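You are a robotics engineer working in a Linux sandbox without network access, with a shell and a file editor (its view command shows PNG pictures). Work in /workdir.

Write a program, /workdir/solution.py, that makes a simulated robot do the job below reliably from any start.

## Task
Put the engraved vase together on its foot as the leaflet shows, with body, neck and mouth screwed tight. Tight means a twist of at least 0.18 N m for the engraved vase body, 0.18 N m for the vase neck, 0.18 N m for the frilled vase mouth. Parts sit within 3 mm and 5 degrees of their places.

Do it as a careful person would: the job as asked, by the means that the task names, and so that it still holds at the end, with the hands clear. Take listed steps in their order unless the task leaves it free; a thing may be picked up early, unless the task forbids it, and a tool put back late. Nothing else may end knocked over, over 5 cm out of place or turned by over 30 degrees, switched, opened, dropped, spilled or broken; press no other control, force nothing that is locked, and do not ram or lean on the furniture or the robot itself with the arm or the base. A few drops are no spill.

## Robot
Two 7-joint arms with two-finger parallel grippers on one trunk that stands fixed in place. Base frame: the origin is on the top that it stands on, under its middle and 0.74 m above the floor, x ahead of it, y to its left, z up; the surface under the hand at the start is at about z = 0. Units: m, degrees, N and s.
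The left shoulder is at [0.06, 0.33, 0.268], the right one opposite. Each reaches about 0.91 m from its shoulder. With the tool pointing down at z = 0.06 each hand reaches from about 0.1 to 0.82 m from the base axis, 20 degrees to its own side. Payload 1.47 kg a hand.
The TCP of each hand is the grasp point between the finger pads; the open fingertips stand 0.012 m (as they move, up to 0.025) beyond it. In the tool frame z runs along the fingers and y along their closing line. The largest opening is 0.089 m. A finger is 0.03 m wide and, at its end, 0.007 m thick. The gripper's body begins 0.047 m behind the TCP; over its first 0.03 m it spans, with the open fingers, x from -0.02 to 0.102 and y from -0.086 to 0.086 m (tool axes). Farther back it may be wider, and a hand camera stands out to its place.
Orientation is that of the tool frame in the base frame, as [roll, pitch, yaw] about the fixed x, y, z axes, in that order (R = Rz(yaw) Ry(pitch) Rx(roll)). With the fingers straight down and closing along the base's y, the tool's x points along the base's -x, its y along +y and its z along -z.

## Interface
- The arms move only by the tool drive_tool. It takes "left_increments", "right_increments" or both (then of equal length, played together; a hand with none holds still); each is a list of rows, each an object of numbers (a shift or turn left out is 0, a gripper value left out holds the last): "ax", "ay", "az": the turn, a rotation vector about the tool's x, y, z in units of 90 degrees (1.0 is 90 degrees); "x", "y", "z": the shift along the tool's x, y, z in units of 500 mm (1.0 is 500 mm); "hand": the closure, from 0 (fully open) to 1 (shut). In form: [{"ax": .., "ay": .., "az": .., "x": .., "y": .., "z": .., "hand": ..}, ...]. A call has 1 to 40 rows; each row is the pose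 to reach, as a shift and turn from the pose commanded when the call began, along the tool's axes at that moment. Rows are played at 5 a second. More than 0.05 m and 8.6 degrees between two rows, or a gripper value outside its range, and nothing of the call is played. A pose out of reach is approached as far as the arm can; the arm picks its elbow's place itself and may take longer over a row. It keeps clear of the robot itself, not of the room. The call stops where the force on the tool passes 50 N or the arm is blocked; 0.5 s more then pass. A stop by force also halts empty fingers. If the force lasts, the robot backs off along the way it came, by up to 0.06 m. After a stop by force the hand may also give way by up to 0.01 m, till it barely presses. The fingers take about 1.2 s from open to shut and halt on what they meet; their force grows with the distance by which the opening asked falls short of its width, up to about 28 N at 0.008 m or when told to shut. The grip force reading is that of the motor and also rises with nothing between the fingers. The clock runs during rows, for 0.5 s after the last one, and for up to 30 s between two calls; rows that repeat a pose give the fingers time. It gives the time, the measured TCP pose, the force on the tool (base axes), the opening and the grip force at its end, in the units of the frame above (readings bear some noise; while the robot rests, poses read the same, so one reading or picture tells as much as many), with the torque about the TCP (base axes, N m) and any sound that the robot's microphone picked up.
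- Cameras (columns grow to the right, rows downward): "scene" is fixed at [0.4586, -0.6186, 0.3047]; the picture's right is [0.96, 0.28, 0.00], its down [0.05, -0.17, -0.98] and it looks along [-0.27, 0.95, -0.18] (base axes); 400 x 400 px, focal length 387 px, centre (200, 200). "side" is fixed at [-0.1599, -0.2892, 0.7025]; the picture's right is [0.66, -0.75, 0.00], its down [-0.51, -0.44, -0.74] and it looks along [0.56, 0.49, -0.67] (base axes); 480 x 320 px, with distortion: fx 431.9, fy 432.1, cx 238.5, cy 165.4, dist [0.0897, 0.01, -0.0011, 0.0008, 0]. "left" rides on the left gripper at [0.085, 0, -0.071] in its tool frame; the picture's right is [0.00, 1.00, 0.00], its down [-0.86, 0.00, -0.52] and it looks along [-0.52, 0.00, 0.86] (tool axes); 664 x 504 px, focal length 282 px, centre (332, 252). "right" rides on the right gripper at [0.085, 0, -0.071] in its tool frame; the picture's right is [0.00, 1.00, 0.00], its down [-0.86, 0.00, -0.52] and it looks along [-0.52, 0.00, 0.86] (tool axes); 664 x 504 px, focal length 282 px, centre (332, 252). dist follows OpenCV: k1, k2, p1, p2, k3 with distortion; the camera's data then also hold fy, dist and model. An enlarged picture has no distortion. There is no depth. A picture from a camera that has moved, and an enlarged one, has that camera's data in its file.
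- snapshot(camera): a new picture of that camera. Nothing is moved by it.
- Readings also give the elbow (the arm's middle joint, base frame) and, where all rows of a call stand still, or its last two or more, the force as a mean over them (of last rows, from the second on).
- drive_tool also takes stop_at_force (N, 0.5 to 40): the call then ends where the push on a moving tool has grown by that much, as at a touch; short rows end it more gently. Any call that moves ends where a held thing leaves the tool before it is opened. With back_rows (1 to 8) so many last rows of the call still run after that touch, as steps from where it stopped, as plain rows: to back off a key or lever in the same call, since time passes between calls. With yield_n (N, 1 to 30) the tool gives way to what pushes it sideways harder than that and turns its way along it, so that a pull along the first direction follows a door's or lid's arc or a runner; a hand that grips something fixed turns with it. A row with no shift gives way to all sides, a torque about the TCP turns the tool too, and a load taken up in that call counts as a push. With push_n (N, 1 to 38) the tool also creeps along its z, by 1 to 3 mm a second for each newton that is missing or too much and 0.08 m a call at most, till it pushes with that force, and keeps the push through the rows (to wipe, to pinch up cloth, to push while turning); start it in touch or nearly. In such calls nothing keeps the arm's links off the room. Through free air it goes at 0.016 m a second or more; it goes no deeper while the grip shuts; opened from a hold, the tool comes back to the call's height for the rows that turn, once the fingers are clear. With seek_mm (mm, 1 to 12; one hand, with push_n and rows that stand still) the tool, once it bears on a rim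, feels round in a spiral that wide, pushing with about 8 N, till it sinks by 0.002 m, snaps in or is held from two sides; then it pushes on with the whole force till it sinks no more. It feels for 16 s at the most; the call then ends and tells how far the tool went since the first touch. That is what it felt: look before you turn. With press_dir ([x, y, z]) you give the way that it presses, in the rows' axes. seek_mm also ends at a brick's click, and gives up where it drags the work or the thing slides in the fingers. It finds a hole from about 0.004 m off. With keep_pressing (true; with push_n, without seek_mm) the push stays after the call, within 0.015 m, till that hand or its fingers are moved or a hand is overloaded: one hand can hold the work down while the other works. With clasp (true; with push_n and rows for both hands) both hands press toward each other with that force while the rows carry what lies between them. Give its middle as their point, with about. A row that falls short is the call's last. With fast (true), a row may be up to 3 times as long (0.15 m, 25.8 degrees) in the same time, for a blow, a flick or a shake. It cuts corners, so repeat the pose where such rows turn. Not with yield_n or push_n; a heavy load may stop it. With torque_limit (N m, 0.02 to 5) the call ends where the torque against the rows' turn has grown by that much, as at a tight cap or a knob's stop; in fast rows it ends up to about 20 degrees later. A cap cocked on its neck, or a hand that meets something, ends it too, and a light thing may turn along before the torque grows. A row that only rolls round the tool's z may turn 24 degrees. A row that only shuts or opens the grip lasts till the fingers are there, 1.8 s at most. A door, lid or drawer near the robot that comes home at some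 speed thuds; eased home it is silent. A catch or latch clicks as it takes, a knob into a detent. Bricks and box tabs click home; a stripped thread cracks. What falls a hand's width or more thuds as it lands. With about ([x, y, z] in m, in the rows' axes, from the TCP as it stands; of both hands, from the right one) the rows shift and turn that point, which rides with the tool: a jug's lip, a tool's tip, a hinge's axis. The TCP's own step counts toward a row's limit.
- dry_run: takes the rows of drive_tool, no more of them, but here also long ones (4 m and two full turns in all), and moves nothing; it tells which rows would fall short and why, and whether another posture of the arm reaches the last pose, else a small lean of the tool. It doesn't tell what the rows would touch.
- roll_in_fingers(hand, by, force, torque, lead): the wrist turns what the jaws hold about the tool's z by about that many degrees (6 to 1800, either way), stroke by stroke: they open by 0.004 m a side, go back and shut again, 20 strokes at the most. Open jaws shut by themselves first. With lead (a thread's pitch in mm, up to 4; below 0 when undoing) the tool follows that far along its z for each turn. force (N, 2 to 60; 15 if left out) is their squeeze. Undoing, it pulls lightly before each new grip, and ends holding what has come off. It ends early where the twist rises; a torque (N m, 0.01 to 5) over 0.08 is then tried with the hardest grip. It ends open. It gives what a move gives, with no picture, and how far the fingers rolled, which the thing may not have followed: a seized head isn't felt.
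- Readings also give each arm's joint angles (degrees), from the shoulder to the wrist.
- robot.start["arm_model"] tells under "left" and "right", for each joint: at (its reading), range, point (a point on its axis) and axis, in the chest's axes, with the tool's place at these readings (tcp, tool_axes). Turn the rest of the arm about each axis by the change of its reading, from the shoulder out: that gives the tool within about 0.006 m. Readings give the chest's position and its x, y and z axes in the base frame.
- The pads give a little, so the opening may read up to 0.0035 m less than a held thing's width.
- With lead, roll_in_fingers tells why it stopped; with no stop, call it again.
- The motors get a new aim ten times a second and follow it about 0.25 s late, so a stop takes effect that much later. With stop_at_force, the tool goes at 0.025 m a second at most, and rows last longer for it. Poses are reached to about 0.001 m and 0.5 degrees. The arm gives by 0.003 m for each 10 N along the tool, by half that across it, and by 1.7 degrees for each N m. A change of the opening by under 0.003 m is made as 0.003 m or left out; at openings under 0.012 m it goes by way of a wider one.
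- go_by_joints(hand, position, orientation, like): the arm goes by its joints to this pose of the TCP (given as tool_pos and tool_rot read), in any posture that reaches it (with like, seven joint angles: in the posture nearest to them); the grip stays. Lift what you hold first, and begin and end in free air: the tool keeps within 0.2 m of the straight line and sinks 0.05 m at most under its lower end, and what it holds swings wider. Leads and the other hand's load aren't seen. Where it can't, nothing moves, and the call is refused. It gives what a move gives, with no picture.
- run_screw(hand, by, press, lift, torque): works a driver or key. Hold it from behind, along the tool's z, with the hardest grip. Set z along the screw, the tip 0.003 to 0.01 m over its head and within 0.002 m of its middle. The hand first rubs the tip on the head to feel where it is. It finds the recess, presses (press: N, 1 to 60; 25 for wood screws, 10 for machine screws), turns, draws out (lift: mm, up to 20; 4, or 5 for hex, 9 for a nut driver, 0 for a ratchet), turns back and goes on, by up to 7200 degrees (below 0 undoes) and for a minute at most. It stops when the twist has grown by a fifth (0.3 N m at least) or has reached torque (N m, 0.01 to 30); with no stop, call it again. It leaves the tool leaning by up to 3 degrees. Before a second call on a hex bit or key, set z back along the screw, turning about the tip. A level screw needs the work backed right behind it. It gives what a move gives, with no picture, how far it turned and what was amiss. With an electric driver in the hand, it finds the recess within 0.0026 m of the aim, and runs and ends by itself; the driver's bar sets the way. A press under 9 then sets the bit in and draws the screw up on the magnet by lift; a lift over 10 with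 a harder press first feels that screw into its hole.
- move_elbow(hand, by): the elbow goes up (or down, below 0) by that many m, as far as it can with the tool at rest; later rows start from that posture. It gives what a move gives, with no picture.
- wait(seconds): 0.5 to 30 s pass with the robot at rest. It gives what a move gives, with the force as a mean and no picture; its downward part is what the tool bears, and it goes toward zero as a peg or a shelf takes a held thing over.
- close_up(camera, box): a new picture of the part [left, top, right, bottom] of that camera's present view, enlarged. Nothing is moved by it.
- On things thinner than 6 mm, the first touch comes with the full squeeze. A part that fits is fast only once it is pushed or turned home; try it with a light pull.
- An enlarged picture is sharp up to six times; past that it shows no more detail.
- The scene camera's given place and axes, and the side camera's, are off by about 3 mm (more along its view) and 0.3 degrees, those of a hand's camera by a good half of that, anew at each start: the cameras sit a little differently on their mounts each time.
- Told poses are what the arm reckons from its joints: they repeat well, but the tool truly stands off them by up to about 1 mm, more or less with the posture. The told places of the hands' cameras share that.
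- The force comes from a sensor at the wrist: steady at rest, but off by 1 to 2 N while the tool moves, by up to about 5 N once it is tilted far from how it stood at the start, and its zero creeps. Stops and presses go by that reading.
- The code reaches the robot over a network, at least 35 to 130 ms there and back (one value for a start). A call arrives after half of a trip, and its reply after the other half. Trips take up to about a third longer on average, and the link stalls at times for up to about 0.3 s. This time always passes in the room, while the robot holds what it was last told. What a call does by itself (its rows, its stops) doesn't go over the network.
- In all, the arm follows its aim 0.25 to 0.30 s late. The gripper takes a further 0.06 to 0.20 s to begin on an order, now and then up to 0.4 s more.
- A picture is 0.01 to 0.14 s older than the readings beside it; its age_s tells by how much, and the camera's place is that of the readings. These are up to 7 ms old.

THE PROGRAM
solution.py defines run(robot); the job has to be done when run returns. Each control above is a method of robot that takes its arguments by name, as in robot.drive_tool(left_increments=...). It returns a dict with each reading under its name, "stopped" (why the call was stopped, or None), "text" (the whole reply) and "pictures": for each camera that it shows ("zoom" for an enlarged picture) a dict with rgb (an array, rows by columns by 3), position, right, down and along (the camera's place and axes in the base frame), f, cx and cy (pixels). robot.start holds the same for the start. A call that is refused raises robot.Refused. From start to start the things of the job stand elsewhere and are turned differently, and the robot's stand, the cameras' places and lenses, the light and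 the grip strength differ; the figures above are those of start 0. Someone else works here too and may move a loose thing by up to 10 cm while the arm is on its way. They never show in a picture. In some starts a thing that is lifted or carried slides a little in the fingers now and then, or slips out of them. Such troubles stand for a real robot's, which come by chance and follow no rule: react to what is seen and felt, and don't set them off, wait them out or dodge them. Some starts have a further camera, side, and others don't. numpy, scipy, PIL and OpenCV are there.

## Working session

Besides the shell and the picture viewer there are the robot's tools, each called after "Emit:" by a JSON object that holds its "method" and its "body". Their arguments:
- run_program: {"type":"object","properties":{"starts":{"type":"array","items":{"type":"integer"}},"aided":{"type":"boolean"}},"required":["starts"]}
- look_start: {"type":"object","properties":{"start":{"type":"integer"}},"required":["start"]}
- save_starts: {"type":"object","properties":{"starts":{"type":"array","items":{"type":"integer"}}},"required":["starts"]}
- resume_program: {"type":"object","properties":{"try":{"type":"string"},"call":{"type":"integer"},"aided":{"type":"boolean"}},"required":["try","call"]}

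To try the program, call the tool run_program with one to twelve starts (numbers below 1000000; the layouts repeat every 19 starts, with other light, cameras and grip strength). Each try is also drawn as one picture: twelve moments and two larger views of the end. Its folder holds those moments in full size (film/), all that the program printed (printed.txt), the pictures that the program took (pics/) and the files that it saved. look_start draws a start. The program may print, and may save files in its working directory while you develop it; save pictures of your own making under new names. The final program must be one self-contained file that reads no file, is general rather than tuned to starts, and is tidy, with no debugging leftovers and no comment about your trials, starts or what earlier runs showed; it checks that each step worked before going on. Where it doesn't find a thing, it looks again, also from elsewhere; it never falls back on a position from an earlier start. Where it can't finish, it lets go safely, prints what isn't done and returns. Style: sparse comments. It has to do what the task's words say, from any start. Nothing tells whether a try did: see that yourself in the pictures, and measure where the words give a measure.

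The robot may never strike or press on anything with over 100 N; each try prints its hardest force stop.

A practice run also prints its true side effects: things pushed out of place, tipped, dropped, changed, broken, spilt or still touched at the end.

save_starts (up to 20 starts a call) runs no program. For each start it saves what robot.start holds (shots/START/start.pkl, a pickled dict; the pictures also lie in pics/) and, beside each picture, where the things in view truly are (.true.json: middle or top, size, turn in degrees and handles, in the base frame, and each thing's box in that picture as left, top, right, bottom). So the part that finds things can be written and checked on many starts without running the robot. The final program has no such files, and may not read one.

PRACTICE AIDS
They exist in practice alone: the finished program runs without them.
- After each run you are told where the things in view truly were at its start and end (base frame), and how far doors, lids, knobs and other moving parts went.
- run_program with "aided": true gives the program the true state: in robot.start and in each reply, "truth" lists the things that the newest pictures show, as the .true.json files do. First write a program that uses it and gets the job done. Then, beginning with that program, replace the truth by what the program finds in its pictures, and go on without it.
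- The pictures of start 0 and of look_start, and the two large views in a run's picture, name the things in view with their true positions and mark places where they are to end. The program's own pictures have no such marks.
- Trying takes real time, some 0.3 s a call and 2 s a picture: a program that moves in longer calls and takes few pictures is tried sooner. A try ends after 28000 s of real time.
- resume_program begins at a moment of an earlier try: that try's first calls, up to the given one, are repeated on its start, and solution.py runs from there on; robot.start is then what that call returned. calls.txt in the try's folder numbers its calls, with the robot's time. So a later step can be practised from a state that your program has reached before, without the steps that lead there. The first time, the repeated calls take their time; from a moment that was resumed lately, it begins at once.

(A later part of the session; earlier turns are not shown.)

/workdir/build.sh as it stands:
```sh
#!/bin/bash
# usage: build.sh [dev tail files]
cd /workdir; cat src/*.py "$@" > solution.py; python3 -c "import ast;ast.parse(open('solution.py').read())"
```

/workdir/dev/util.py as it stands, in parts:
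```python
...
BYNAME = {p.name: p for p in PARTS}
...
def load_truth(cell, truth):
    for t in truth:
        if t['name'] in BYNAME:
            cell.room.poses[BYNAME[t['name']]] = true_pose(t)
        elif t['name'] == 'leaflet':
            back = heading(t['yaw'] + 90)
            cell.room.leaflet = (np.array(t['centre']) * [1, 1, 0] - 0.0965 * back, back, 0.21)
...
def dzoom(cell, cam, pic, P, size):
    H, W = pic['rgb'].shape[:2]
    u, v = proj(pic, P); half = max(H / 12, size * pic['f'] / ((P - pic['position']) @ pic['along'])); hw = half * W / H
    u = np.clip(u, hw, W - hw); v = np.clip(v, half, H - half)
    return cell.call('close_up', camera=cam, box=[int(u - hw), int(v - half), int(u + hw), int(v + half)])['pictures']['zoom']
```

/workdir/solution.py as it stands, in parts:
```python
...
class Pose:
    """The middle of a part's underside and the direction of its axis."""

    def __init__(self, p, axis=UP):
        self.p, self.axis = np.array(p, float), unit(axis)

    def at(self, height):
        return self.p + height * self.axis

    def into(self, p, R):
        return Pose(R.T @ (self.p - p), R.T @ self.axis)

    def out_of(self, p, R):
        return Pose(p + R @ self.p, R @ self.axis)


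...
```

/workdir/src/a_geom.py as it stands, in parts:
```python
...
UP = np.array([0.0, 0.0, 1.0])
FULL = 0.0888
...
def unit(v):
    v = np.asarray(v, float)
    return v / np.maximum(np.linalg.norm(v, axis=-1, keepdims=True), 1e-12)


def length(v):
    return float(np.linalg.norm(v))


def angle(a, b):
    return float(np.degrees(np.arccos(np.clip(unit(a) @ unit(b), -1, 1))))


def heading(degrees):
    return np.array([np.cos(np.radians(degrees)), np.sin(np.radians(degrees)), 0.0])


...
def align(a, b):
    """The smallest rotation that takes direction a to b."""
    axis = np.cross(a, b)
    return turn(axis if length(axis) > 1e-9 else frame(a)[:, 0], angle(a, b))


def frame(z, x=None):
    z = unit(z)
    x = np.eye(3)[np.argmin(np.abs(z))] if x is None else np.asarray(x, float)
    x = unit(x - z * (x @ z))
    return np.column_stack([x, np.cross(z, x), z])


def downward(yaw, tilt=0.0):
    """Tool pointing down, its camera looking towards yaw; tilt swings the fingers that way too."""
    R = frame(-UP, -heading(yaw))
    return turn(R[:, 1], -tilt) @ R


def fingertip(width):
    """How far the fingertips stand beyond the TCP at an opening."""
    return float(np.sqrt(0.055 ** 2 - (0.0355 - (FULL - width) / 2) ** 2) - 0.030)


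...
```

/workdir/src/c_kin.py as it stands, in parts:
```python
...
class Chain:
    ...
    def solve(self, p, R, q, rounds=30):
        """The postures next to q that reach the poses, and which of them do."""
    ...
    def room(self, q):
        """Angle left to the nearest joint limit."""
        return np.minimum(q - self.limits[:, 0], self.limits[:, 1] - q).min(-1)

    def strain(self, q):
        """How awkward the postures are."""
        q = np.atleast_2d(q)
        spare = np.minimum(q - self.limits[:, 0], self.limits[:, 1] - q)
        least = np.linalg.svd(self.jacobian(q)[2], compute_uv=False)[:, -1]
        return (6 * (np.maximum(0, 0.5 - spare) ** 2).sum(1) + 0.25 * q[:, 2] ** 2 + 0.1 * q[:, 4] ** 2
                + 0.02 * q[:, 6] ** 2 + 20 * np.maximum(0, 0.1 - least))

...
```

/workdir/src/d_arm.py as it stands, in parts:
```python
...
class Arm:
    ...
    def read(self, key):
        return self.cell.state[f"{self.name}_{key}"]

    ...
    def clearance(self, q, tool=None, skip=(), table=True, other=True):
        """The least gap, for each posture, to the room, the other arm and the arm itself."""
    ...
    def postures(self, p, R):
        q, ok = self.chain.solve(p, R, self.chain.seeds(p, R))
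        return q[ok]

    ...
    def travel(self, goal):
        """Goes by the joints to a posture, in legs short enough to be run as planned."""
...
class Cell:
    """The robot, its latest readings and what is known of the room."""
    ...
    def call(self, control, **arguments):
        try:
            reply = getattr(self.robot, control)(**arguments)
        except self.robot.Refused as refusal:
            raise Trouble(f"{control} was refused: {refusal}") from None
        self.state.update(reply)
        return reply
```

Emit:
{"method": "run_program", "body": {"starts": [0], "aided": true}}

```text
start 0: the program ran to its end; ended at 160 s after 128 calls; force stops 0; side effects: none; picture: runs/005_start0/film.png
truly, at the start (base frame, m): vase foot middle [0.256, -0.067, 0.019], turned 98.0 degrees; wide bead ring middle [0.121, 0.248, 0.006], turned 90.0 degrees; vase shoulder middle [0.296, 0.34, 0.013], turned 130.0 degrees; reeded bead ring middle [0.276, 0.194, 0.005], turned 73.0 degrees; small bead ring middle [0.306, 0.016, 0.006], turned 123.0 degrees; engraved vase body middle [0.416, 0.21, 0.025], turned 34.0 degrees; vase neck middle [0.448, 0.091, 0.013], turned -27.0 degrees; frilled vase mouth middle [0.375, 0.458, 0.02], turned 12.0 degrees; leaflet middle [0.657, 0.269, 0.133], turned -95.0 degrees
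truly, at the end (base frame, m): vase foot middle [0.198, -0.013, 0.019], turned 97.0 degrees; wide bead ring middle [0.121, 0.248, 0.006], turned 90.0 degrees; vase shoulder middle [0.296, 0.34, 0.013], turned 130.0 degrees; reeded bead ring middle [0.276, 0.194, 0.005], turned 73.0 degrees; small bead ring middle [0.306, 0.016, 0.006], turned 123.0 degrees; engraved vase body middle [0.416, 0.21, 0.025], turned 34.0 degrees; vase neck middle [0.448, 0.091, 0.013], turned -27.0 degrees; frilled vase mouth middle [0.375, 0.458, 0.02], turned 12.0 degrees; leaflet middle [0.657, 0.269, 0.133], turned -95.0 degrees; polished show vase middle [0.705, 0.81, 0.201], turned -90.0 degrees; dented tin middle [0.325, -1.0, 0.024], turned -90.0 degrees
[0.3456 0.6716 0.3196] [-48.7 -24.9  -1.3 134.8  -0.3  45.2   0.1] 4.3
[ 0.3458 -0.6708  0.3198] [-48.5 -25.1  -1.5 135.1  -0.5  45.    0.2] 8.9
vase foot 90 150 [ 2.   0.3 -1.8 -0.2 -0.7  0.2  0.9] 14.3
vase foot 50 240 [ 2.6 -0.  -2.7  0.  -0.   0.  -0.1] 19.0
vase foot 50 150 [-5.1 -0.   5.5  0.1  1.6 -0.1 -1.2] 21.8
vase foot 14 255 [-1.5  0.2  2.  -0.3 -1.1  0.4  0.7] 24.8
wide bead ring 90 315 [-1.4  0.9  1.8  0.3  1.3 -0.6 -1.1] 34.5
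none wide bead ring 50
none wide bead ring 50
wide bead ring 14 120 [ 7.8 -0.2 -7.7  0.2  0.5 -0.2 -0.4] 39.2
vase shoulder 90 300 [-2.3  0.2  2.3  0.   0.7 -0.2 -0.2] 45.9
vase shoulder 50 180 [ 0.8  0.1 -1.   0.  -0.6  0.   0.2] 50.1
vase shoulder 50 270 [ 1.   0.1 -1.2  0.3 -1.  -0.5  0.7] 52.7
vase shoulder 14 180 [-0.3 -0.1  0.3  0.2 -0.1 -0.2 -0. ] 55.3
reeded bead ring 90 30 [-0.6  0.1  0.2  0.  -0.  -0.2 -0.2] 63.5
reeded bead ring 50 150 [-0.6 -0.1  0.9  0.   0.1  0.1 -0. ] 70.7
reeded bead ring 50 60 [-0.8  0.1  1.1 -0.1  0.2 -0.1 -0.1] 74.3
reeded bead ring 14 135 [-0.6  0.2  0.6 -0.2 -0.3  0.2  0.3] 78.2
small bead ring 90 165 [-0.9  0.   0.9 -0.2  0.2  0.2  0.1] 89.1
small bead ring 50 240 [-4.1  0.   4.1  0.  -1.9 -0.1  1.5] 92.6
small bead ring 50 150 [ 0.3  0.  -0.3 -0.2 -0.2  0.1  0.1] 95.5
small bead ring 14 165 [-0.2  0.1  0.2 -0.2 -0.2  0.2  0. ] 98.9
engraved vase body 90 105 [ 1.1  0.1 -0.9  0.  -0.3 -0.2  0.3] 106.8
engraved vase body 50 210 [-7.3  0.1  7.3 -0.  -0.  -0.1  0. ] 111.5
engraved vase body 50 30 [-6.3 -0.2  6.5  0.2  0.7 -0.3 -0.7] 117.0
engraved vase body 14 120 [-0.1  0.1  0.2 -0.1 -0.2  0.2  0.1] 121.2
vase neck 90 75 [-2.3 -0.1  2.3  0.3 -0.2 -0.5  0.2] 126.9
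vase neck 50 150 [-1.6 -0.   1.7  0.1 -1.1 -0.1  0.9] 132.9
vase neck 50 345 [-1.5  0.1  1.5  0.2 -0.6 -0.   0.4] 138.0
vase neck 14 75 [-1.1 -0.2  1.4  0.2 -0.9 -0.1  0.7] 142.4
frilled vase mouth 90 120 [-0.5  0.2  0.4 -0.1  0.2  0.2 -0.3] 147.7
frilled vase mouth 50 195 [ 0.3  0.  -0.4 -0.1  0.   0.1  0.2] 152.1
frilled vase mouth 50 285 [-0.3  0.   0.2  0.  -0.  -0.1 -0.1] 155.8
frilled vase mouth 14 225 [ 0.5  0.1 -0.7 -0.2  0.4  0.1 -0.5] 159.5
```

```bash
cd /workdir; python3 - <<'E'
import pickle,cv2,numpy as np
V=pickle.load(open('runs/005_start0/views.pkl','rb'))
ims=[]
for k,v in V.items():
    im=cv2.resize(v[0]['rgb'],(332,252),interpolation=cv2.INTER_AREA); cv2.putText(im,str(k),(2,12),0,0.4,(255,255,0),1); ims.append(im)
cv2.imwrite('v/a.png',np.vstack([np.hstack(ims[i:i+5]) for i in range(0,30,5)])[:,:,::-1])
E
```

```text
(no output)
```

View /workdir/v/a.png

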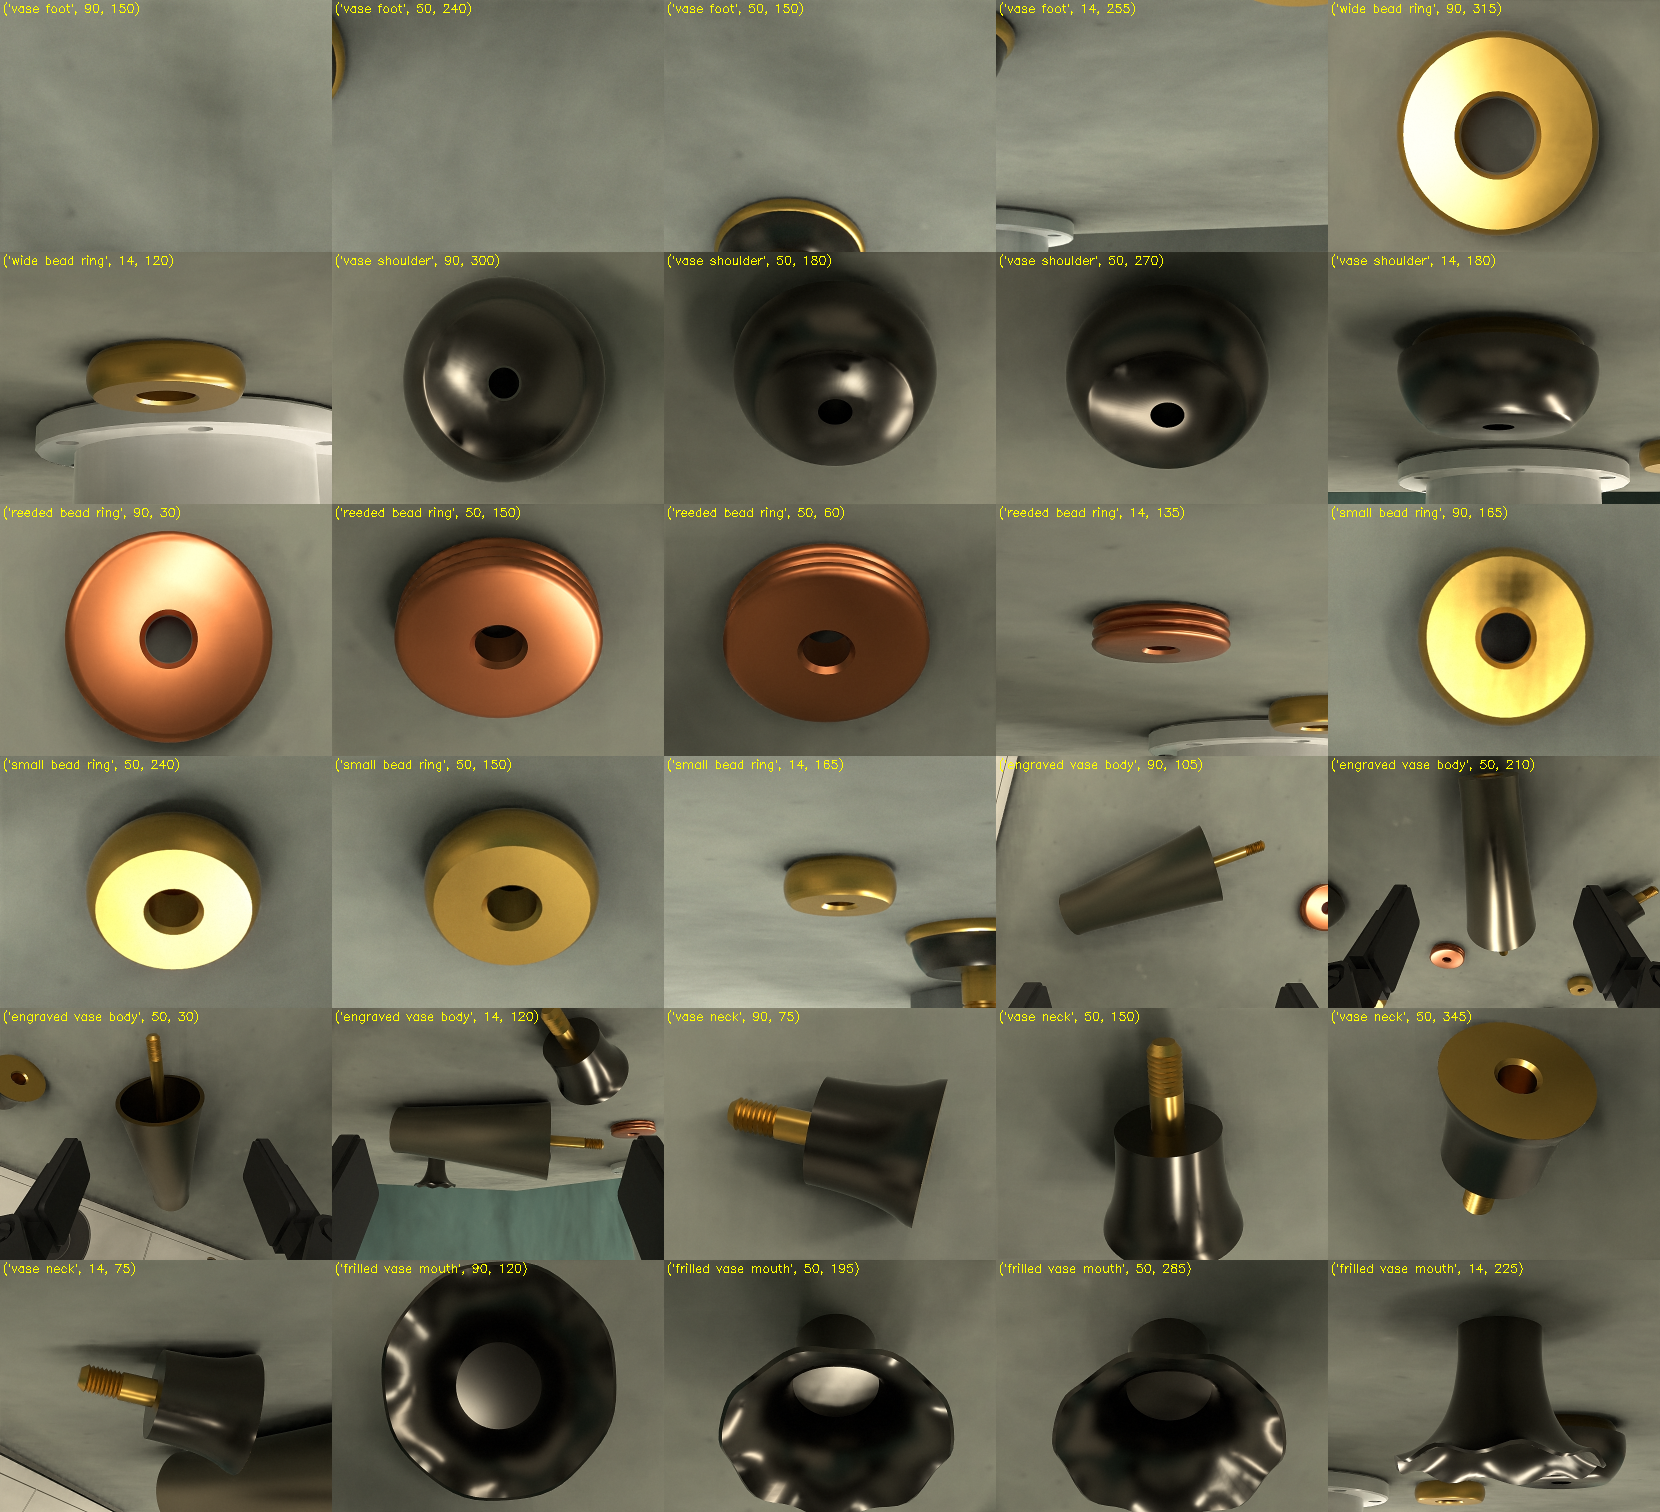

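```bash
cd /workdir; python3 - <<'E'
import pickle,cv2,numpy as np
exec(open('src/a_geom.py').read())
V=pickle.load(open('runs/005_start0/views.pkl','rb'))
def rect(k,ex,ey,origin,x0,x1,y0,y1,s):
    z=V[k][0]
    X,Y=np.meshgrid(np.arange(x0,x1,1/s),np.arange(y1,y0,-1/s))
    P=origin+X[...,None]*ex/1000+Y[...,None]*ey/1000
    d=P-z['position']; w=d@z['along']
    u=z['cx']+z['f']*(d@z['right'])/w-.5; v=z['cy']+z['f']*(d@z['down'])/w-.5
    im=cv2.remap(z['rgb'],u.astype('f4'),v.astype('f4'),cv2.INTER_CUBIC)
    im=(255*(im/255.)**0.7).astype('u1')
    for x in range(int(np.ceil(x0/5))*5,x1,5):
        for y in range(int(np.ceil(y0/5))*5,y1,5):
            cv2.circle(im,(int((x-x0)*s),int((y1-y)*s)),1,(0,255,255) if x%10 or y%10 else (255,0,0),-1)
    return im
k=('engraved vase body',90,105); _,_,_,_,p,a=V[k]; a=unit(a)
side=unit(np.cross(UP,a)); A=rect(k,a,side,p,-10,170,-35,35,8)
k=('vase neck',90,75); _,_,_,_,p,a=V[k]; side=unit(np.cross(UP,a)); B=rect(k,a,side,p,-5,55,-22,22,12)
k=('frilled vase mouth',14,225); p=V[k][4]; C=rect(k,np.cross(heading(225),UP),UP,p,-32,32,-5,50,9.6)[:528,:614]
im=np.zeros((560+528,1440,3),'u1'); im[:560]=A[:560,:1440]; im[560:,:720]=B[:528,:720]; im[560:560+C.shape[0],720:720+C.shape[1]]=C
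cv2.imwrite('v/a.png',im[:,:,::-1])
E
```

```text
(no output)
```

View /workdir/v/a.png

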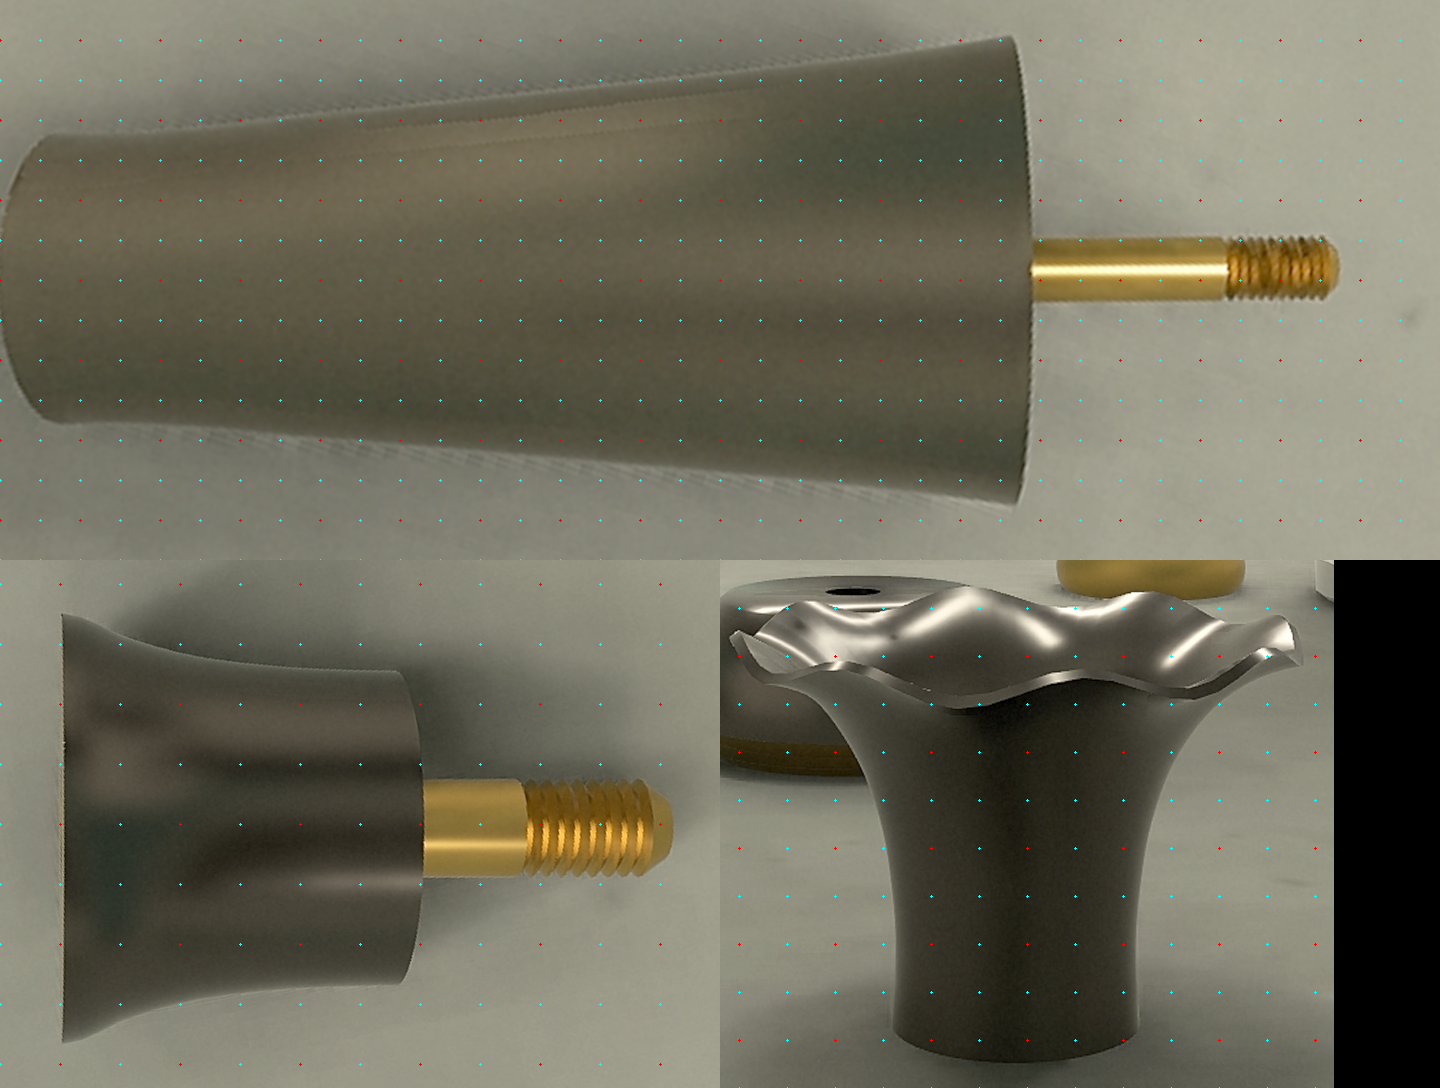

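```bash
cd /workdir; cat > src/b_parts.py <<'E'


# ---------------------------------------------------------------- parts

class Pose:
    """The middle of a part's underside and the direction of its axis."""

    def __init__(self, p, axis=UP):
        self.p, self.axis = np.array(p, float), unit(axis)

    def at(self, height):
        return self.p + height * self.axis

    def into(self, p, R):
        return Pose(R.T @ (self.p - p), R.T @ self.axis)

    def out_of(self, p, R):
        return Pose(p + R @ self.p, R @ self.axis)


class Part:
    """A turned part, given by its section: (radius, height) in mm, outwards from the underside."""

    CELL, BELOW = 0.00025, 200

    def __init__(self, name, section):
        self.name = name
        self.section = np.array(section, float) / 1000
        self.radius, self.height = self.section.max(0)
        run = unit(np.roll(self.section, -1, 0) - self.section)
        self.normals = np.c_[run[:, 1], -run[:, 0]]
        before = np.roll(run, 1, 0)
        self.bends = np.degrees(np.arctan2(before[:, 0] * run[:, 1] - before[:, 1] * run[:, 0], (before * run).sum(1)))
        solid = np.zeros((int(self.height / self.CELL) + 2 * self.BELOW, 320), np.uint8)
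        cv2.fillPoly(solid, [np.round(16 * (self.section / self.CELL + [0, self.BELOW])).astype(np.int32)], 1, shift=4)
        self.field = (ndimage.distance_transform_edt(solid == 0) - ndimage.distance_transform_edt(solid)) * self.CELL

    def distance(self, points, pose):
        d = points - pose.p
        z = d @ pose.axis
        row, col = z / self.CELL + self.BELOW, np.sqrt(np.maximum((d * d).sum(-1) - z * z, 0)) / self.CELL
        i, j = np.clip(row, 0, len(self.field) - 1), np.minimum(col, self.field.shape[1] - 1)
        near, beyond = self.field[np.round(i).astype(int), np.round(j).astype(int)], np.hypot(row - i, col - j)
        return near + 0.9 * beyond * self.CELL

    def balls(self, pose):
        """Balls (x, y, z, radius) that about cover the part."""
        balls = []
        for z in np.linspace(0.004, self.height - 0.004, 1 + int(np.ceil((self.height - 0.008) / 0.025))):
            r = max(0.004, self.radius_at(z) - 0.004)
            rim = frame(pose.axis) @ np.array([heading(a) for a in range(0, 360, 45)]).T
            balls += [(*point, 0.005) for point in pose.at(z) + r * rim.T]
        return np.array(balls)

    def radius_at(self, z):
        row = self.field[int(round(np.clip(z, 0.0005, self.height - 0.0005) / self.CELL)) + self.BELOW]
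        return np.nonzero(row < 0)[0].max() * self.CELL

    def hides(self, pose, points, eye):
        """Which points lie behind this part as seen from eye."""
        rays = unit(eye - points)
        reach = np.hypot(self.radius, self.height / 2)
        middle = ((pose.at(self.height / 2) - points) * rays).sum(1)
        steps = middle[:, None] + np.arange(-reach, reach, 0.001)
        inside = self.distance(points[:, None] + steps[..., None] * rays[:, None], pose) < -1.1 * self.CELL
        return (inside & (steps > 0.001)).any(1)

    def edges(self, pose, eye, spacing):
        """Points and tangents of the creases and the outline seen from eye, and which are outline."""
        R = frame(pose.axis, eye - pose.p + 1e-9)
        far, _, high = R.T @ (eye - pose.p)
        points, tangents, outline = [], [], []
        for i, (r, z) in enumerate(self.section):
            normal, last = self.normals[i], self.normals[i - 1]
            if r > 0.001:
                count = max(12, int(2 * np.pi * r / spacing))
                a = (np.arange(count) + 0.5) * 2 * np.pi / count
                front, behind = (n[0] * (far * np.cos(a) - r) + n[1] * (high - z) > 0 for n in (normal, last))
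                rim = (front != behind) & (self.bends[i] > 0)
                keep = rim | (front & behind & (abs(self.bends[i]) > 35))
                a = a[keep]
                points.append(np.c_[r * np.cos(a), r * np.sin(a), np.full(len(a), z)])
                tangents.append(np.c_[-np.sin(a), np.cos(a), 0 * a])
                outline.append(rim[keep])
            step = self.section[(i + 1) % len(self.section)] - (r, z)
            graze = (normal[0] * r + normal[1] * (z - high)) / (normal[0] * far + 1e-12)
            count = int(round(length(step) / spacing))
            if normal[0] > 0.05 and abs(graze) < 1 and count:
                along = (r, z) + ((np.arange(count) + 0.5) / count)[:, None] * step
                for side in (-1, 1):
                    out = np.array([[graze, side * np.sqrt(1 - graze ** 2), 0], UP])
                    points.append(along @ out)
                    tangents.append(np.tile(unit(step) @ out, (count, 1)))
                    outline.append(np.ones(count, bool))
        points = pose.p + np.concatenate(points) @ R.T
        seen = ~self.hides(pose, points, eye)
        return points[seen], np.concatenate(tangents)[seen] @ R.T, np.concatenate(outline)[seen]


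SECTIONS = {
    "vase foot": [(0, 0), (28, 0), (29, 1.5), (28, 3), (27.3, 3.3), (26.5, 8), (24.5, 12.5), (21, 17), (8, 17), (8, 36), (6, 38), (0, 38)],
    "wide bead ring": [(9.7, 0), (21.2, 0), (22.5, 2.5), (23, 5.5), (22.5, 8.5), (21.2, 11), (9.7, 11), (8.5, 9.8), (8.5, 1.2)],
    "engraved vase body": [(9.5, 0), (18, 0), (18.3, 13), (20.3, 38), (23.5, 70), (29, 118), (27, 118), (20, 60), (4, 60), (4, 154), (2.4, 156), (0, 156), (0, 12), (8.2, 12), (8.2, 1.3)],
    "vase shoulder": [(5.7, 0), (25, 0), (26.5, 1.5), (26.5, 4), (29, 4), (29, 8), (28, 13), (25.5, 18.5), (22.5, 22.5), (20, 25), (4.5, 25), (4.5, 1.2)],
    "reeded bead ring": [(5.7, 0), (18.8, 0), (20, 1.5), (20, 7.5), (18.8, 9), (5.7, 9), (4.5, 7.8), (4.5, 1.2)],
    "vase neck": [(5.4, 0), (17.5, 0), (15.4, 4), (14, 9), (13.2, 16), (13, 28), (4, 28), (4, 47), (2.4, 49), (0, 49), (0, 10), (4.2, 10), (4.2, 1.2)],
    "small bead ring": [(5.7, 0), (14.7, 0), (16, 2.5), (16.5, 5.5), (16, 8.5), (14.7, 11), (5.7, 11), (4.5, 9.8), (4.5, 1.2)],
    "frilled vase mouth": [(5.4, 0), (12.8, 0), (12.5, 10), (13.5, 20), (16, 28), (20.5, 34), (29, 38.5), (28, 39.8), (19.5, 35.5), (14.5, 29), (12, 20), (0, 20), (0, 10), (4.2, 10), (4.2, 1.2)],
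}
PARTS = [Part(name, section) for name, section in SECTIONS.items()]
FOOT, WIDE, BODY, SHOULDER, REEDED, NECK, SMALL, MOUTH = PARTS
E
cat > src/e_view.py <<'E'


# ---------------------------------------------------------------- pictures

class View:
    """A picture with its camera; for a hand's camera also the tool's pose and opening."""

    def __init__(self, picture, tool=None, width=FULL, mount=np.zeros(6)):
        self.rgb = picture["rgb"]
        self.image = 255 * (self.rgb.astype(np.float32) / 255) ** 0.75
        self.size = np.array(self.rgb.shape[1::-1])
        self.f, self.centre = picture["f"], np.array([picture["cx"], picture["cy"]]) - 0.5
        axes = np.array([picture["right"], picture["down"], picture["along"]]).T
        self.told = np.array(picture["position"]), Rotation.from_matrix(axes).as_matrix()
        self.tool, self.width = tool, width
        self.remount(mount)

    def remount(self, mount):
        """Applies the measured shift and turn of the camera on its mount."""
        self.eye = self.told[0] + self.told[1] @ mount[:3]
        self.R = self.told[1] @ Rotation.from_rotvec(mount[3:]).as_matrix()

    def project(self, points):
        d = (points - self.eye) @ self.R
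        return self.centre + self.f * d[..., :2] / np.maximum(d[..., 2:], 1e-3)

    def rays(self, pixels):
        d = (np.asarray(pixels, float) - self.centre) / self.f
        return unit(np.concatenate([d, np.ones_like(d[..., :1])], -1) @ self.R.T)

    def on_level(self, pixels, height):
        rays = self.rays(pixels)
        return self.eye + rays * (height - self.eye[2]) / np.minimum(rays[..., 2:], -1e-3)

    def scale(self, point):
        """Pixels a metre at a point."""
        return self.f / max((point - self.eye) @ self.R[:, 2], 1e-3)

    def inside(self, pixels, border=2):
        return ((pixels >= border) & (pixels <= self.size - 1 - border)).all(-1)

    def sample(self, pixels):
        pixels = pixels.astype(np.float32)
        return cv2.remap(self.image, pixels[..., 0], pixels[..., 1], cv2.INTER_LINEAR, borderMode=cv2.BORDER_REPLICATE)

    def behind_hand(self, points, margin=0.0015):
        """Which points the camera's own gripper hides."""
        hidden = np.zeros(points.shape[:-1], bool)
        if self.tool is None:
            return hidden
        p, R = self.tool
        eye, ray = (self.eye - p) @ R, (points - self.eye) @ R + 1e-12
        half, tip = self.width / 2, fingertip(self.width)
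        boxes = [((-0.03, -0.055, -0.2), (0.022, 0.055, -0.047))]
        for s in (-1, 1):
            boxes += [((-0.016, s * (half + 0.001), tip - 0.04), (0.016, s * (half + 0.008), tip)),
                      ((-0.009, s * (half + 0.001), tip - 0.055), (0.009, s * (half + 0.019), tip - 0.008)),
                      ((-0.010, s * min(half, 0.008), -0.06), (0.010, s * (half + 0.045), tip - 0.052))]
        for a, b in boxes:
            near, far = (np.minimum(a, b) - margin - eye) / ray, (np.maximum(a, b) + margin - eye) / ray
            enter, leave = np.minimum(near, far).max(-1), np.maximum(near, far).min(-1)
            hidden |= (enter < leave) & (enter < 1) & (leave > 0)
        return hidden


class Trace:
    """A part's edges as a view should show them at a pose, and where the picture has them."""

    def __init__(self, view, part, pose, screens=()):
        self.view, self.scale = view, view.scale(pose.at(part.height / 2))
        points, tangents, outline = part.edges(pose, view.eye, max(0.0008, 2.5 / self.scale))
        pixels = view.project(points)
        keep = view.inside(pixels, 4) & ~view.behind_hand(points) & (points[:, 2] > -0.003)
        for other, its_pose in screens:
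            keep &= ~other.hides(its_pose, points, view.eye)
        self.share = keep.mean() if len(keep) else 0.0
        self.points, self.pixels, self.outline = points[keep], pixels[keep], outline[keep]
        self.along = unit(view.project(self.points + 1e-4 * tangents[keep]) - self.pixels)
        self.normals = self.along[:, ::-1] * [1, -1]
        self.pose = pose

    def strengths(self, reach):
        """Sharp contrast across each edge point, for offsets of -reach to reach pixels."""
        offsets = np.arange(-reach - 4, reach + 4.5, 0.5)
        across = self.pixels[:, None] + offsets[:, None] * self.normals[:, None]
        spread = (-2, -1, 0, 1, 2) if self.scale > 2500 else (-1, 0, 1)
        colours = np.mean([self.view.sample(across + k * self.along[:, None]) for k in spread], 0)
        slope = np.linalg.norm(ndimage.gaussian_filter1d(colours, 1.6, axis=1, order=1), axis=-1) * 2
        flank = np.minimum(slope[:, :-16], slope[:, 16:])
        return offsets[8:-8], np.maximum(slope[:, 8:-8] - 0.7 * flank, 0), slope[:, 8:-8]

    def snap(self, reach):
        """Finds the picture's edge next to each point, within reach (m)."""
        reach = int(np.clip(np.ceil(reach * self.scale), 2, 60))
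        offsets, sharp, slope = self.strengths(reach)
        peak = np.zeros_like(sharp, bool)
        peak[:, 1:-1] = (slope[:, 1:-1] >= slope[:, :-2]) & (slope[:, 1:-1] > slope[:, 2:])
        merit = peak * sharp / (sharp + 8) * np.exp(-(offsets / reach) ** 2)
        rows, best = np.arange(len(merit)), np.clip(merit.argmax(1), 1, len(offsets) - 2)
        a, b, c = (slope[rows, best + k] for k in (-1, 0, 1))
        self.offsets = offsets[best] + 0.25 * np.clip((a - c) / np.minimum(a - 2 * b + c, -1e-6), -1, 1)
        contrast = sharp[rows, best] * peak[rows, best]
        self.weights = contrast ** 2 / (contrast ** 2 + 16)
        self.noise = np.hypot(0.35, 0.00008 * self.scale)
        return self

    def misses(self, pose):
        """How far the edges would lie from the picture's at another pose, in units of their noise."""
        points = pose.p + (self.points - self.pose.p) @ align(self.pose.axis, pose.axis).T
        return (((self.view.project(points) - self.pixels) * self.normals).sum(1) - self.offsets) / self.noise

    def support(self):
        """The share of the edges that the picture bears out."""
        if len(self.points) < 8:
            return 0.0
        self.snap(0.001)
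        agree = self.weights * np.exp(-(self.offsets / (2.5 * self.noise)) ** 2)
        return float(np.average(agree, weights=np.where(self.outline, 1.0, 0.4)))


def nudged(pose, change):
    return Pose(pose.p + change[:3], pose.axis + frame(pose.axis)[:, :2] @ change[3:5])


def descend(residuals, steps, rounds=3):
    """Gauss-Newton from zero. residuals(x) gives edge misses, their weights and prior terms."""
    x = np.zeros(len(steps))
    for _ in range(rounds):
        misses, weights, prior = residuals(x)
        spread = max(1.5, 2 * np.median(np.abs(misses[weights > 0.3]))) if (weights > 0.3).any() else 1.5
        w = np.r_[np.sqrt(weights / (1 + (misses / spread) ** 2) ** 2 / 8), np.ones(len(prior))]
        now = np.r_[misses, prior]
        J = np.column_stack([np.concatenate(residuals(x + d)[::2]) - now for d in np.diag(steps)]) * w[:, None]
        x -= steps * np.linalg.solve(J.T @ J + 1e-6 * np.eye(len(x)), J.T @ (w * now))
    return x


def slide(view, part, pose, reach, screens=()):
    """The shift in the picture (pixels), within reach (m), that best lays the edges on the picture's."""
    trace = Trace(view, part, pose, screens)
    if len(trace.points) < 8:
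        return np.zeros(2)
    shrink = min(1.0, 2200 / trace.scale)
    small = cv2.GaussianBlur(cv2.resize(view.image, None, fx=shrink, fy=shrink, interpolation=cv2.INTER_AREA), (0, 0), 0.7)
    n = int(np.ceil(reach * trace.scale * shrink))
    gx, gy = (np.pad(cv2.Sobel(small, cv2.CV_32F, *d) / 8, ((n + 1, n + 1), (n + 1, n + 1), (0, 0))) for d in ((1, 0), (0, 1)))
    xx, xy, yy = (gx * gx).sum(2), (gx * gy).sum(2), (gy * gy).sum(2)
    total = np.zeros((2 * n + 1, 2 * n + 1))
    spots = np.round((trace.pixels + 0.5) * shrink - 0.5).astype(int) + 1
    for (u, v), (a, b), outline in zip(spots, trace.normals, trace.outline):
        window = np.s_[v:v + 2 * n + 1, u:u + 2 * n + 1]
        across = a * a * xx[window] + 2 * a * b * xy[window] + b * b * yy[window]
        whole = xx[window] + yy[window]
        total += (1.0 if outline else 0.5) * np.maximum(5 * across - 4 * whole, 0) / (whole + 30)
    v, u = np.unravel_index(total.argmax(), total.shape)
    return np.array([u - n, v - n]) / shrink


def fit(views, part, pose, prior, reach=0.002, screens=()):
    """Lays a part's edges on the pictures. Gives its pose and the share of edges borne out."""
    for share in (1.0, 0.7, 0.5, 0.3, 0.2, 0.2):
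        traces = [t for t in (Trace(v, part, pose, screens) for v in views) if len(t.points) >= 8]
        if not traces:
            return pose, 0.0
        weights = np.concatenate([t.snap(max(0.0005, reach * share)).weights for t in traces])

        def residuals(x):
            moved = nudged(pose, x)
            return np.concatenate([t.misses(moved) for t in traces]), weights, prior(moved)

        pose = nudged(pose, descend(residuals, np.array([1e-4] * 3 + [2e-3] * 2)))
    return pose, float(np.mean([Trace(v, part, pose, screens).support() for v in views]))


def near(pose, shift, tilt):
    """A prior that keeps a fit near a pose: shift in m for each axis, tilt in degrees."""
    return lambda new: np.r_[(new.p - pose.p) / shift, (new.axis - pose.axis) / np.radians(tilt)]
E
cat >> dev/util.py <<'E'
def overlay(view, items, size=None):
    im = (255 * (view.rgb / 255.) ** 0.75).astype('u1').copy()
    for part, pose, *scr in items:
        t = Trace(view, part, pose, scr[0] if scr else ())
        for (u, v), o in zip(t.pixels, t.outline):
            cv2.circle(im, (int(u * 16), int(v * 16)), 12 if t.scale > 2500 else 4, (0, 255, 255) if o else (255, 0, 255), -1, cv2.LINE_AA, 4)
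    return im if size is None else cv2.resize(im, size, interpolation=cv2.INTER_AREA)
def sheet(ims, cols, name):
    ims = list(ims)
    while len(ims) % cols: ims.append(np.zeros_like(ims[0]))
    cv2.imwrite(name, np.vstack([np.hstack(ims[i:i + cols]) for i in range(0, len(ims), cols)])[:, :, ::-1])
def label(im, text):
    cv2.putText(im, text, (2, 12), 0, 0.42, (255, 255, 0), 1); return im
E
cat > lib.py <<'E'
import glob
for _f in sorted(glob.glob('/workdir/src/*.py'))+['/workdir/dev/util.py']:
    exec(compile(open(_f).read(),_f,'exec'))
E
python3 - <<'E'
from lib import *
import time
V=pickle.load(open('runs/005_start0/views.pkl','rb'))
ims=[]
for k,(z,h,p,R,pp,a) in V.items():
    if 'foot' in k[0]: continue
    t=time.time()
    part=BYNAME[k[0]]; v=View(z,(p,R)); pose=Pose(pp,a)
    if abs(a[2])>0.9: pose.p[2]=0
    s=slide(v,part,pose,0.006); c=pose.at(part.height/2)
    pose=Pose(pose.p+v.R[:,:2]@s/v.scale(c),pose.axis)
    new,sc=fit([v],part,pose,near(pose,0.002,1))
    print(k,h,((new.p-pp)*1000).round(1),round(angle(new.axis,a),1),round(sc,2),round(time.time()-t,2))
    ims.append(label(overlay(v,[(part,new)],(415,315)),str(k)))
sheet([ims[i] for i in (0,1,2,3,5,7,9,11,13,14,16,18,20,22,23,25)],4,'v/a.png')
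E
```

```text
('wide bead ring', 90, 315) left [ 1.5 -0.8 -1.2] 1.5 0.46 0.1
('wide bead ring', 14, 120) left [ 1.2 -0.9  0.7] 0.4 0.77 0.07
('vase shoulder', 90, 300) left [ 1.9 -0.5  4.5] 0.9 0.71 0.08
('vase shoulder', 50, 180) left [ 1.6 -1.   3.5] 1.4 0.32 0.09
('vase shoulder', 50, 270) left [1.2 1.1 4. ] 1.2 0.33 0.08
('vase shoulder', 14, 180) left [ 1.8  1.3 -1.6] 2.0 0.21 0.09
('reeded bead ring', 90, 30) left [1.1 1.  1.6] 0.9 0.75 0.07
('reeded bead ring', 50, 150) left [ 1.4 -1.   2. ] 0.3 0.73 0.08
('reeded bead ring', 50, 60) left [ 0.8 -0.3  1.7] 0.7 0.63 0.08
('reeded bead ring', 14, 135) left [ 1.8 -0.6  1.3] 1.0 0.6 0.07
('small bead ring', 90, 165) right [-2.1 -2.  -3.7] 2.3 0.5 0.07
('small bead ring', 50, 240) right [-0.2 -2.4  0. ] 1.5 0.68 0.06
('small bead ring', 50, 150) right [-1.5 -1.7  0.2] 1.7 0.69 0.06
('small bead ring', 14, 165) right [-1.4 -2.   0.8] 0.5 0.74 0.05
('engraved vase body', 90, 105) left [ 1.6  1.  -0.7] 0.7 0.79 0.14
('engraved vase body', 50, 210) left [ 0.6 -1.6  1.4] 0.6 0.65 0.14
('engraved vase body', 50, 30) left [2.8 1.  1.6] 0.4 0.56 0.17
('engraved vase body', 14, 120) left [1.  1.9 1.3] 0.6 0.73 0.14
('vase neck', 90, 75) left [-0.3 -0.2 -2.6] 1.2 0.62 0.07
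('vase neck', 50, 150) left [-1.2 -0.9  1.4] 0.5 0.62 0.07
('vase neck', 50, 345) left [ 1.9 -0.5  1.6] 0.4 0.64 0.07
('vase neck', 14, 75) left [1.3 3.  1.1] 0.7 0.54 0.07
('frilled vase mouth', 90, 120) left [0.9 0.5 4.2] 3.3 0.41 0.09
('frilled vase mouth', 50, 195) left [ 2.4 -0.7  3.8] 1.3 0.35 0.09
('frilled vase mouth', 50, 285) left [1.7 0.5 3.6] 1.5 0.34 0.09
('frilled vase mouth', 14, 225) left [ 0.1 -1.7  1.6] 0.3 0.41 0.09
```

View /workdir/v/a.png

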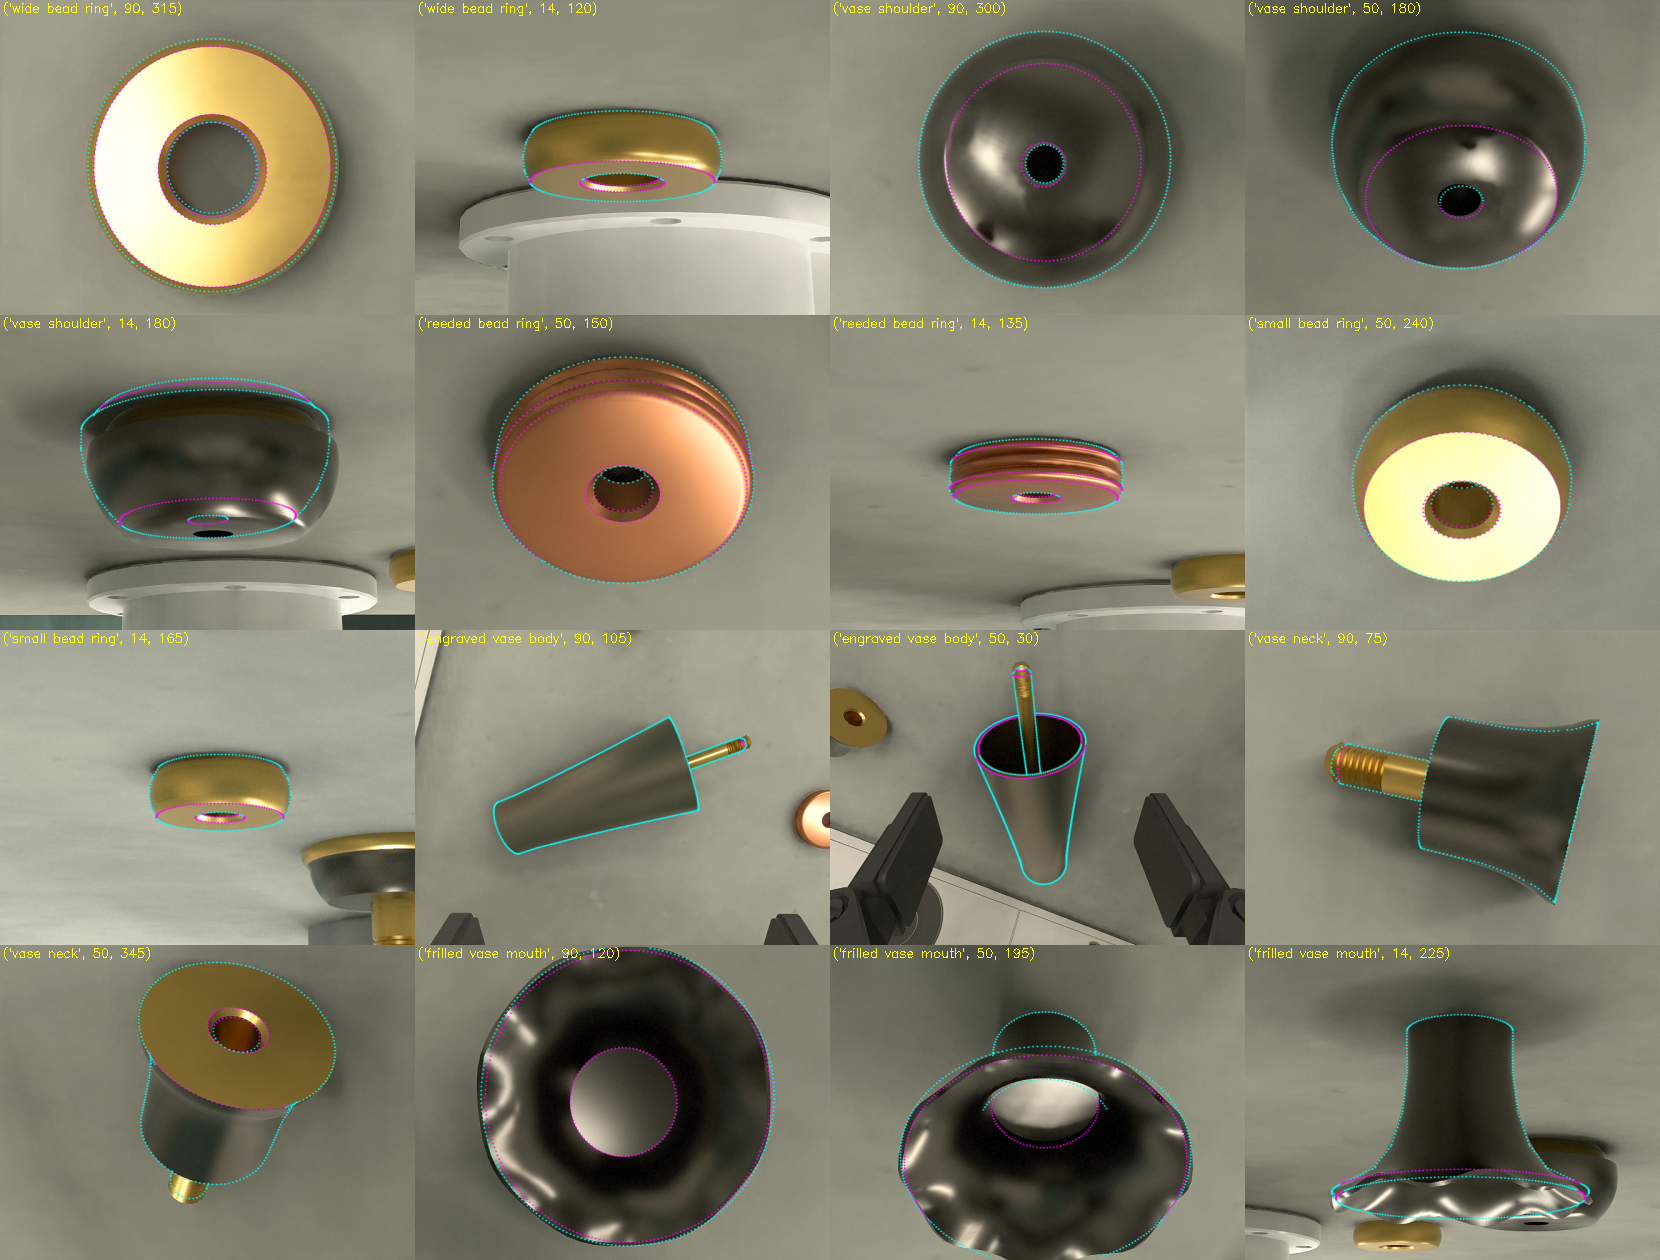

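```bash
cd /workdir; cat > dev/e2.py <<'E'
def run(robot):
    cell = Cell(robot); load_truth(cell, robot.start['truth'])
    L, Rr = cell.arms['left'], cell.arms['right']
    park = np.radians([-50, -25, 0, 135, 0, 45, 0])
    for a in (L, Rr): a.travel(park)
    out = {}
    cam = np.array([0.085, 0, -0.071])
    for part in PARTS:
        pose = cell.room.poses[part]
        arm = L if pose.p[1] > 0.05 else Rr
        arm.other.travel(park)
        lying = abs(pose.axis[2]) < 0.5
        plan = [(75, 0.26, -10), (90, 0.13, -25), (60, 0.14, 0), (60, 0.14, 0), (60, 0.14, 0), (30, 0.17, 25), (30, 0.17, 25), (10, 0.25, 35)]
        while plan:
            el, dist, tilt = plan[0]
            pose = cell.room.poses[part]; c = pose.at(part.height / 2)
            if part is BODY: dist += 0.07
            best = None
            for yaw in range(0, 360, 15):
                if any(k[0] == part.name and k[1] == el and abs((k[2] - yaw + 180) % 360 - 180) < 80 for k in out): continue
                R = downward(yaw, tilt)
                eye = c + dist * (np.sin(np.radians(el)) * UP - np.cos(np.radians(el)) * heading(yaw))
                p = eye - R @ cam
                q = arm.postures(p, R)
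                if not len(q): continue
                gap = arm.clearance(q)
                ray = np.linspace(eye, c + 0.2 * (c - eye), 30)
                if cell.room.distance(ray, [part]).min() < 0.03: continue
                cost = arm.chain.strain(q) + 100 * (gap < 0.012)
                if lying and el == 30: cost -= 3 * abs(heading(yaw) @ pose.axis)
                if best is None or cost.min() < best[0]: best = (cost.min(), q[cost.argmin()], yaw)
            if best is None or best[0] > 50: print('none', part.name, el); plan.pop(0); continue
            try: arm.travel(best[1])
            except Trouble as e: print(part.name, el, e); plan.pop(0); continue
            r = cell.call('snapshot', camera=arm.name); pic = r['pictures'][arm.name]
            load_truth(cell, r['truth'])
            if length(cell.room.poses[part].p - pose.p) > 0.003:
                print('moved', part.name, cell.state['time'], el); out = {k: v for k, v in out.items() if k[0] != part.name}; continue
            plan.pop(0)
            z = dzoom(cell, arm.name, pic, c, max(part.radius, part.height / 2) * 1.35)
            out[(part.name, el, best[2])] = (z, arm.name, arm.p, arm.R, pose.p, pose.axis, pic)
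    pickle.dump(out, open('views.pkl', 'wb'))
E
./build.sh dev/util.py dev/e2.py
```

```text
(no output)
```

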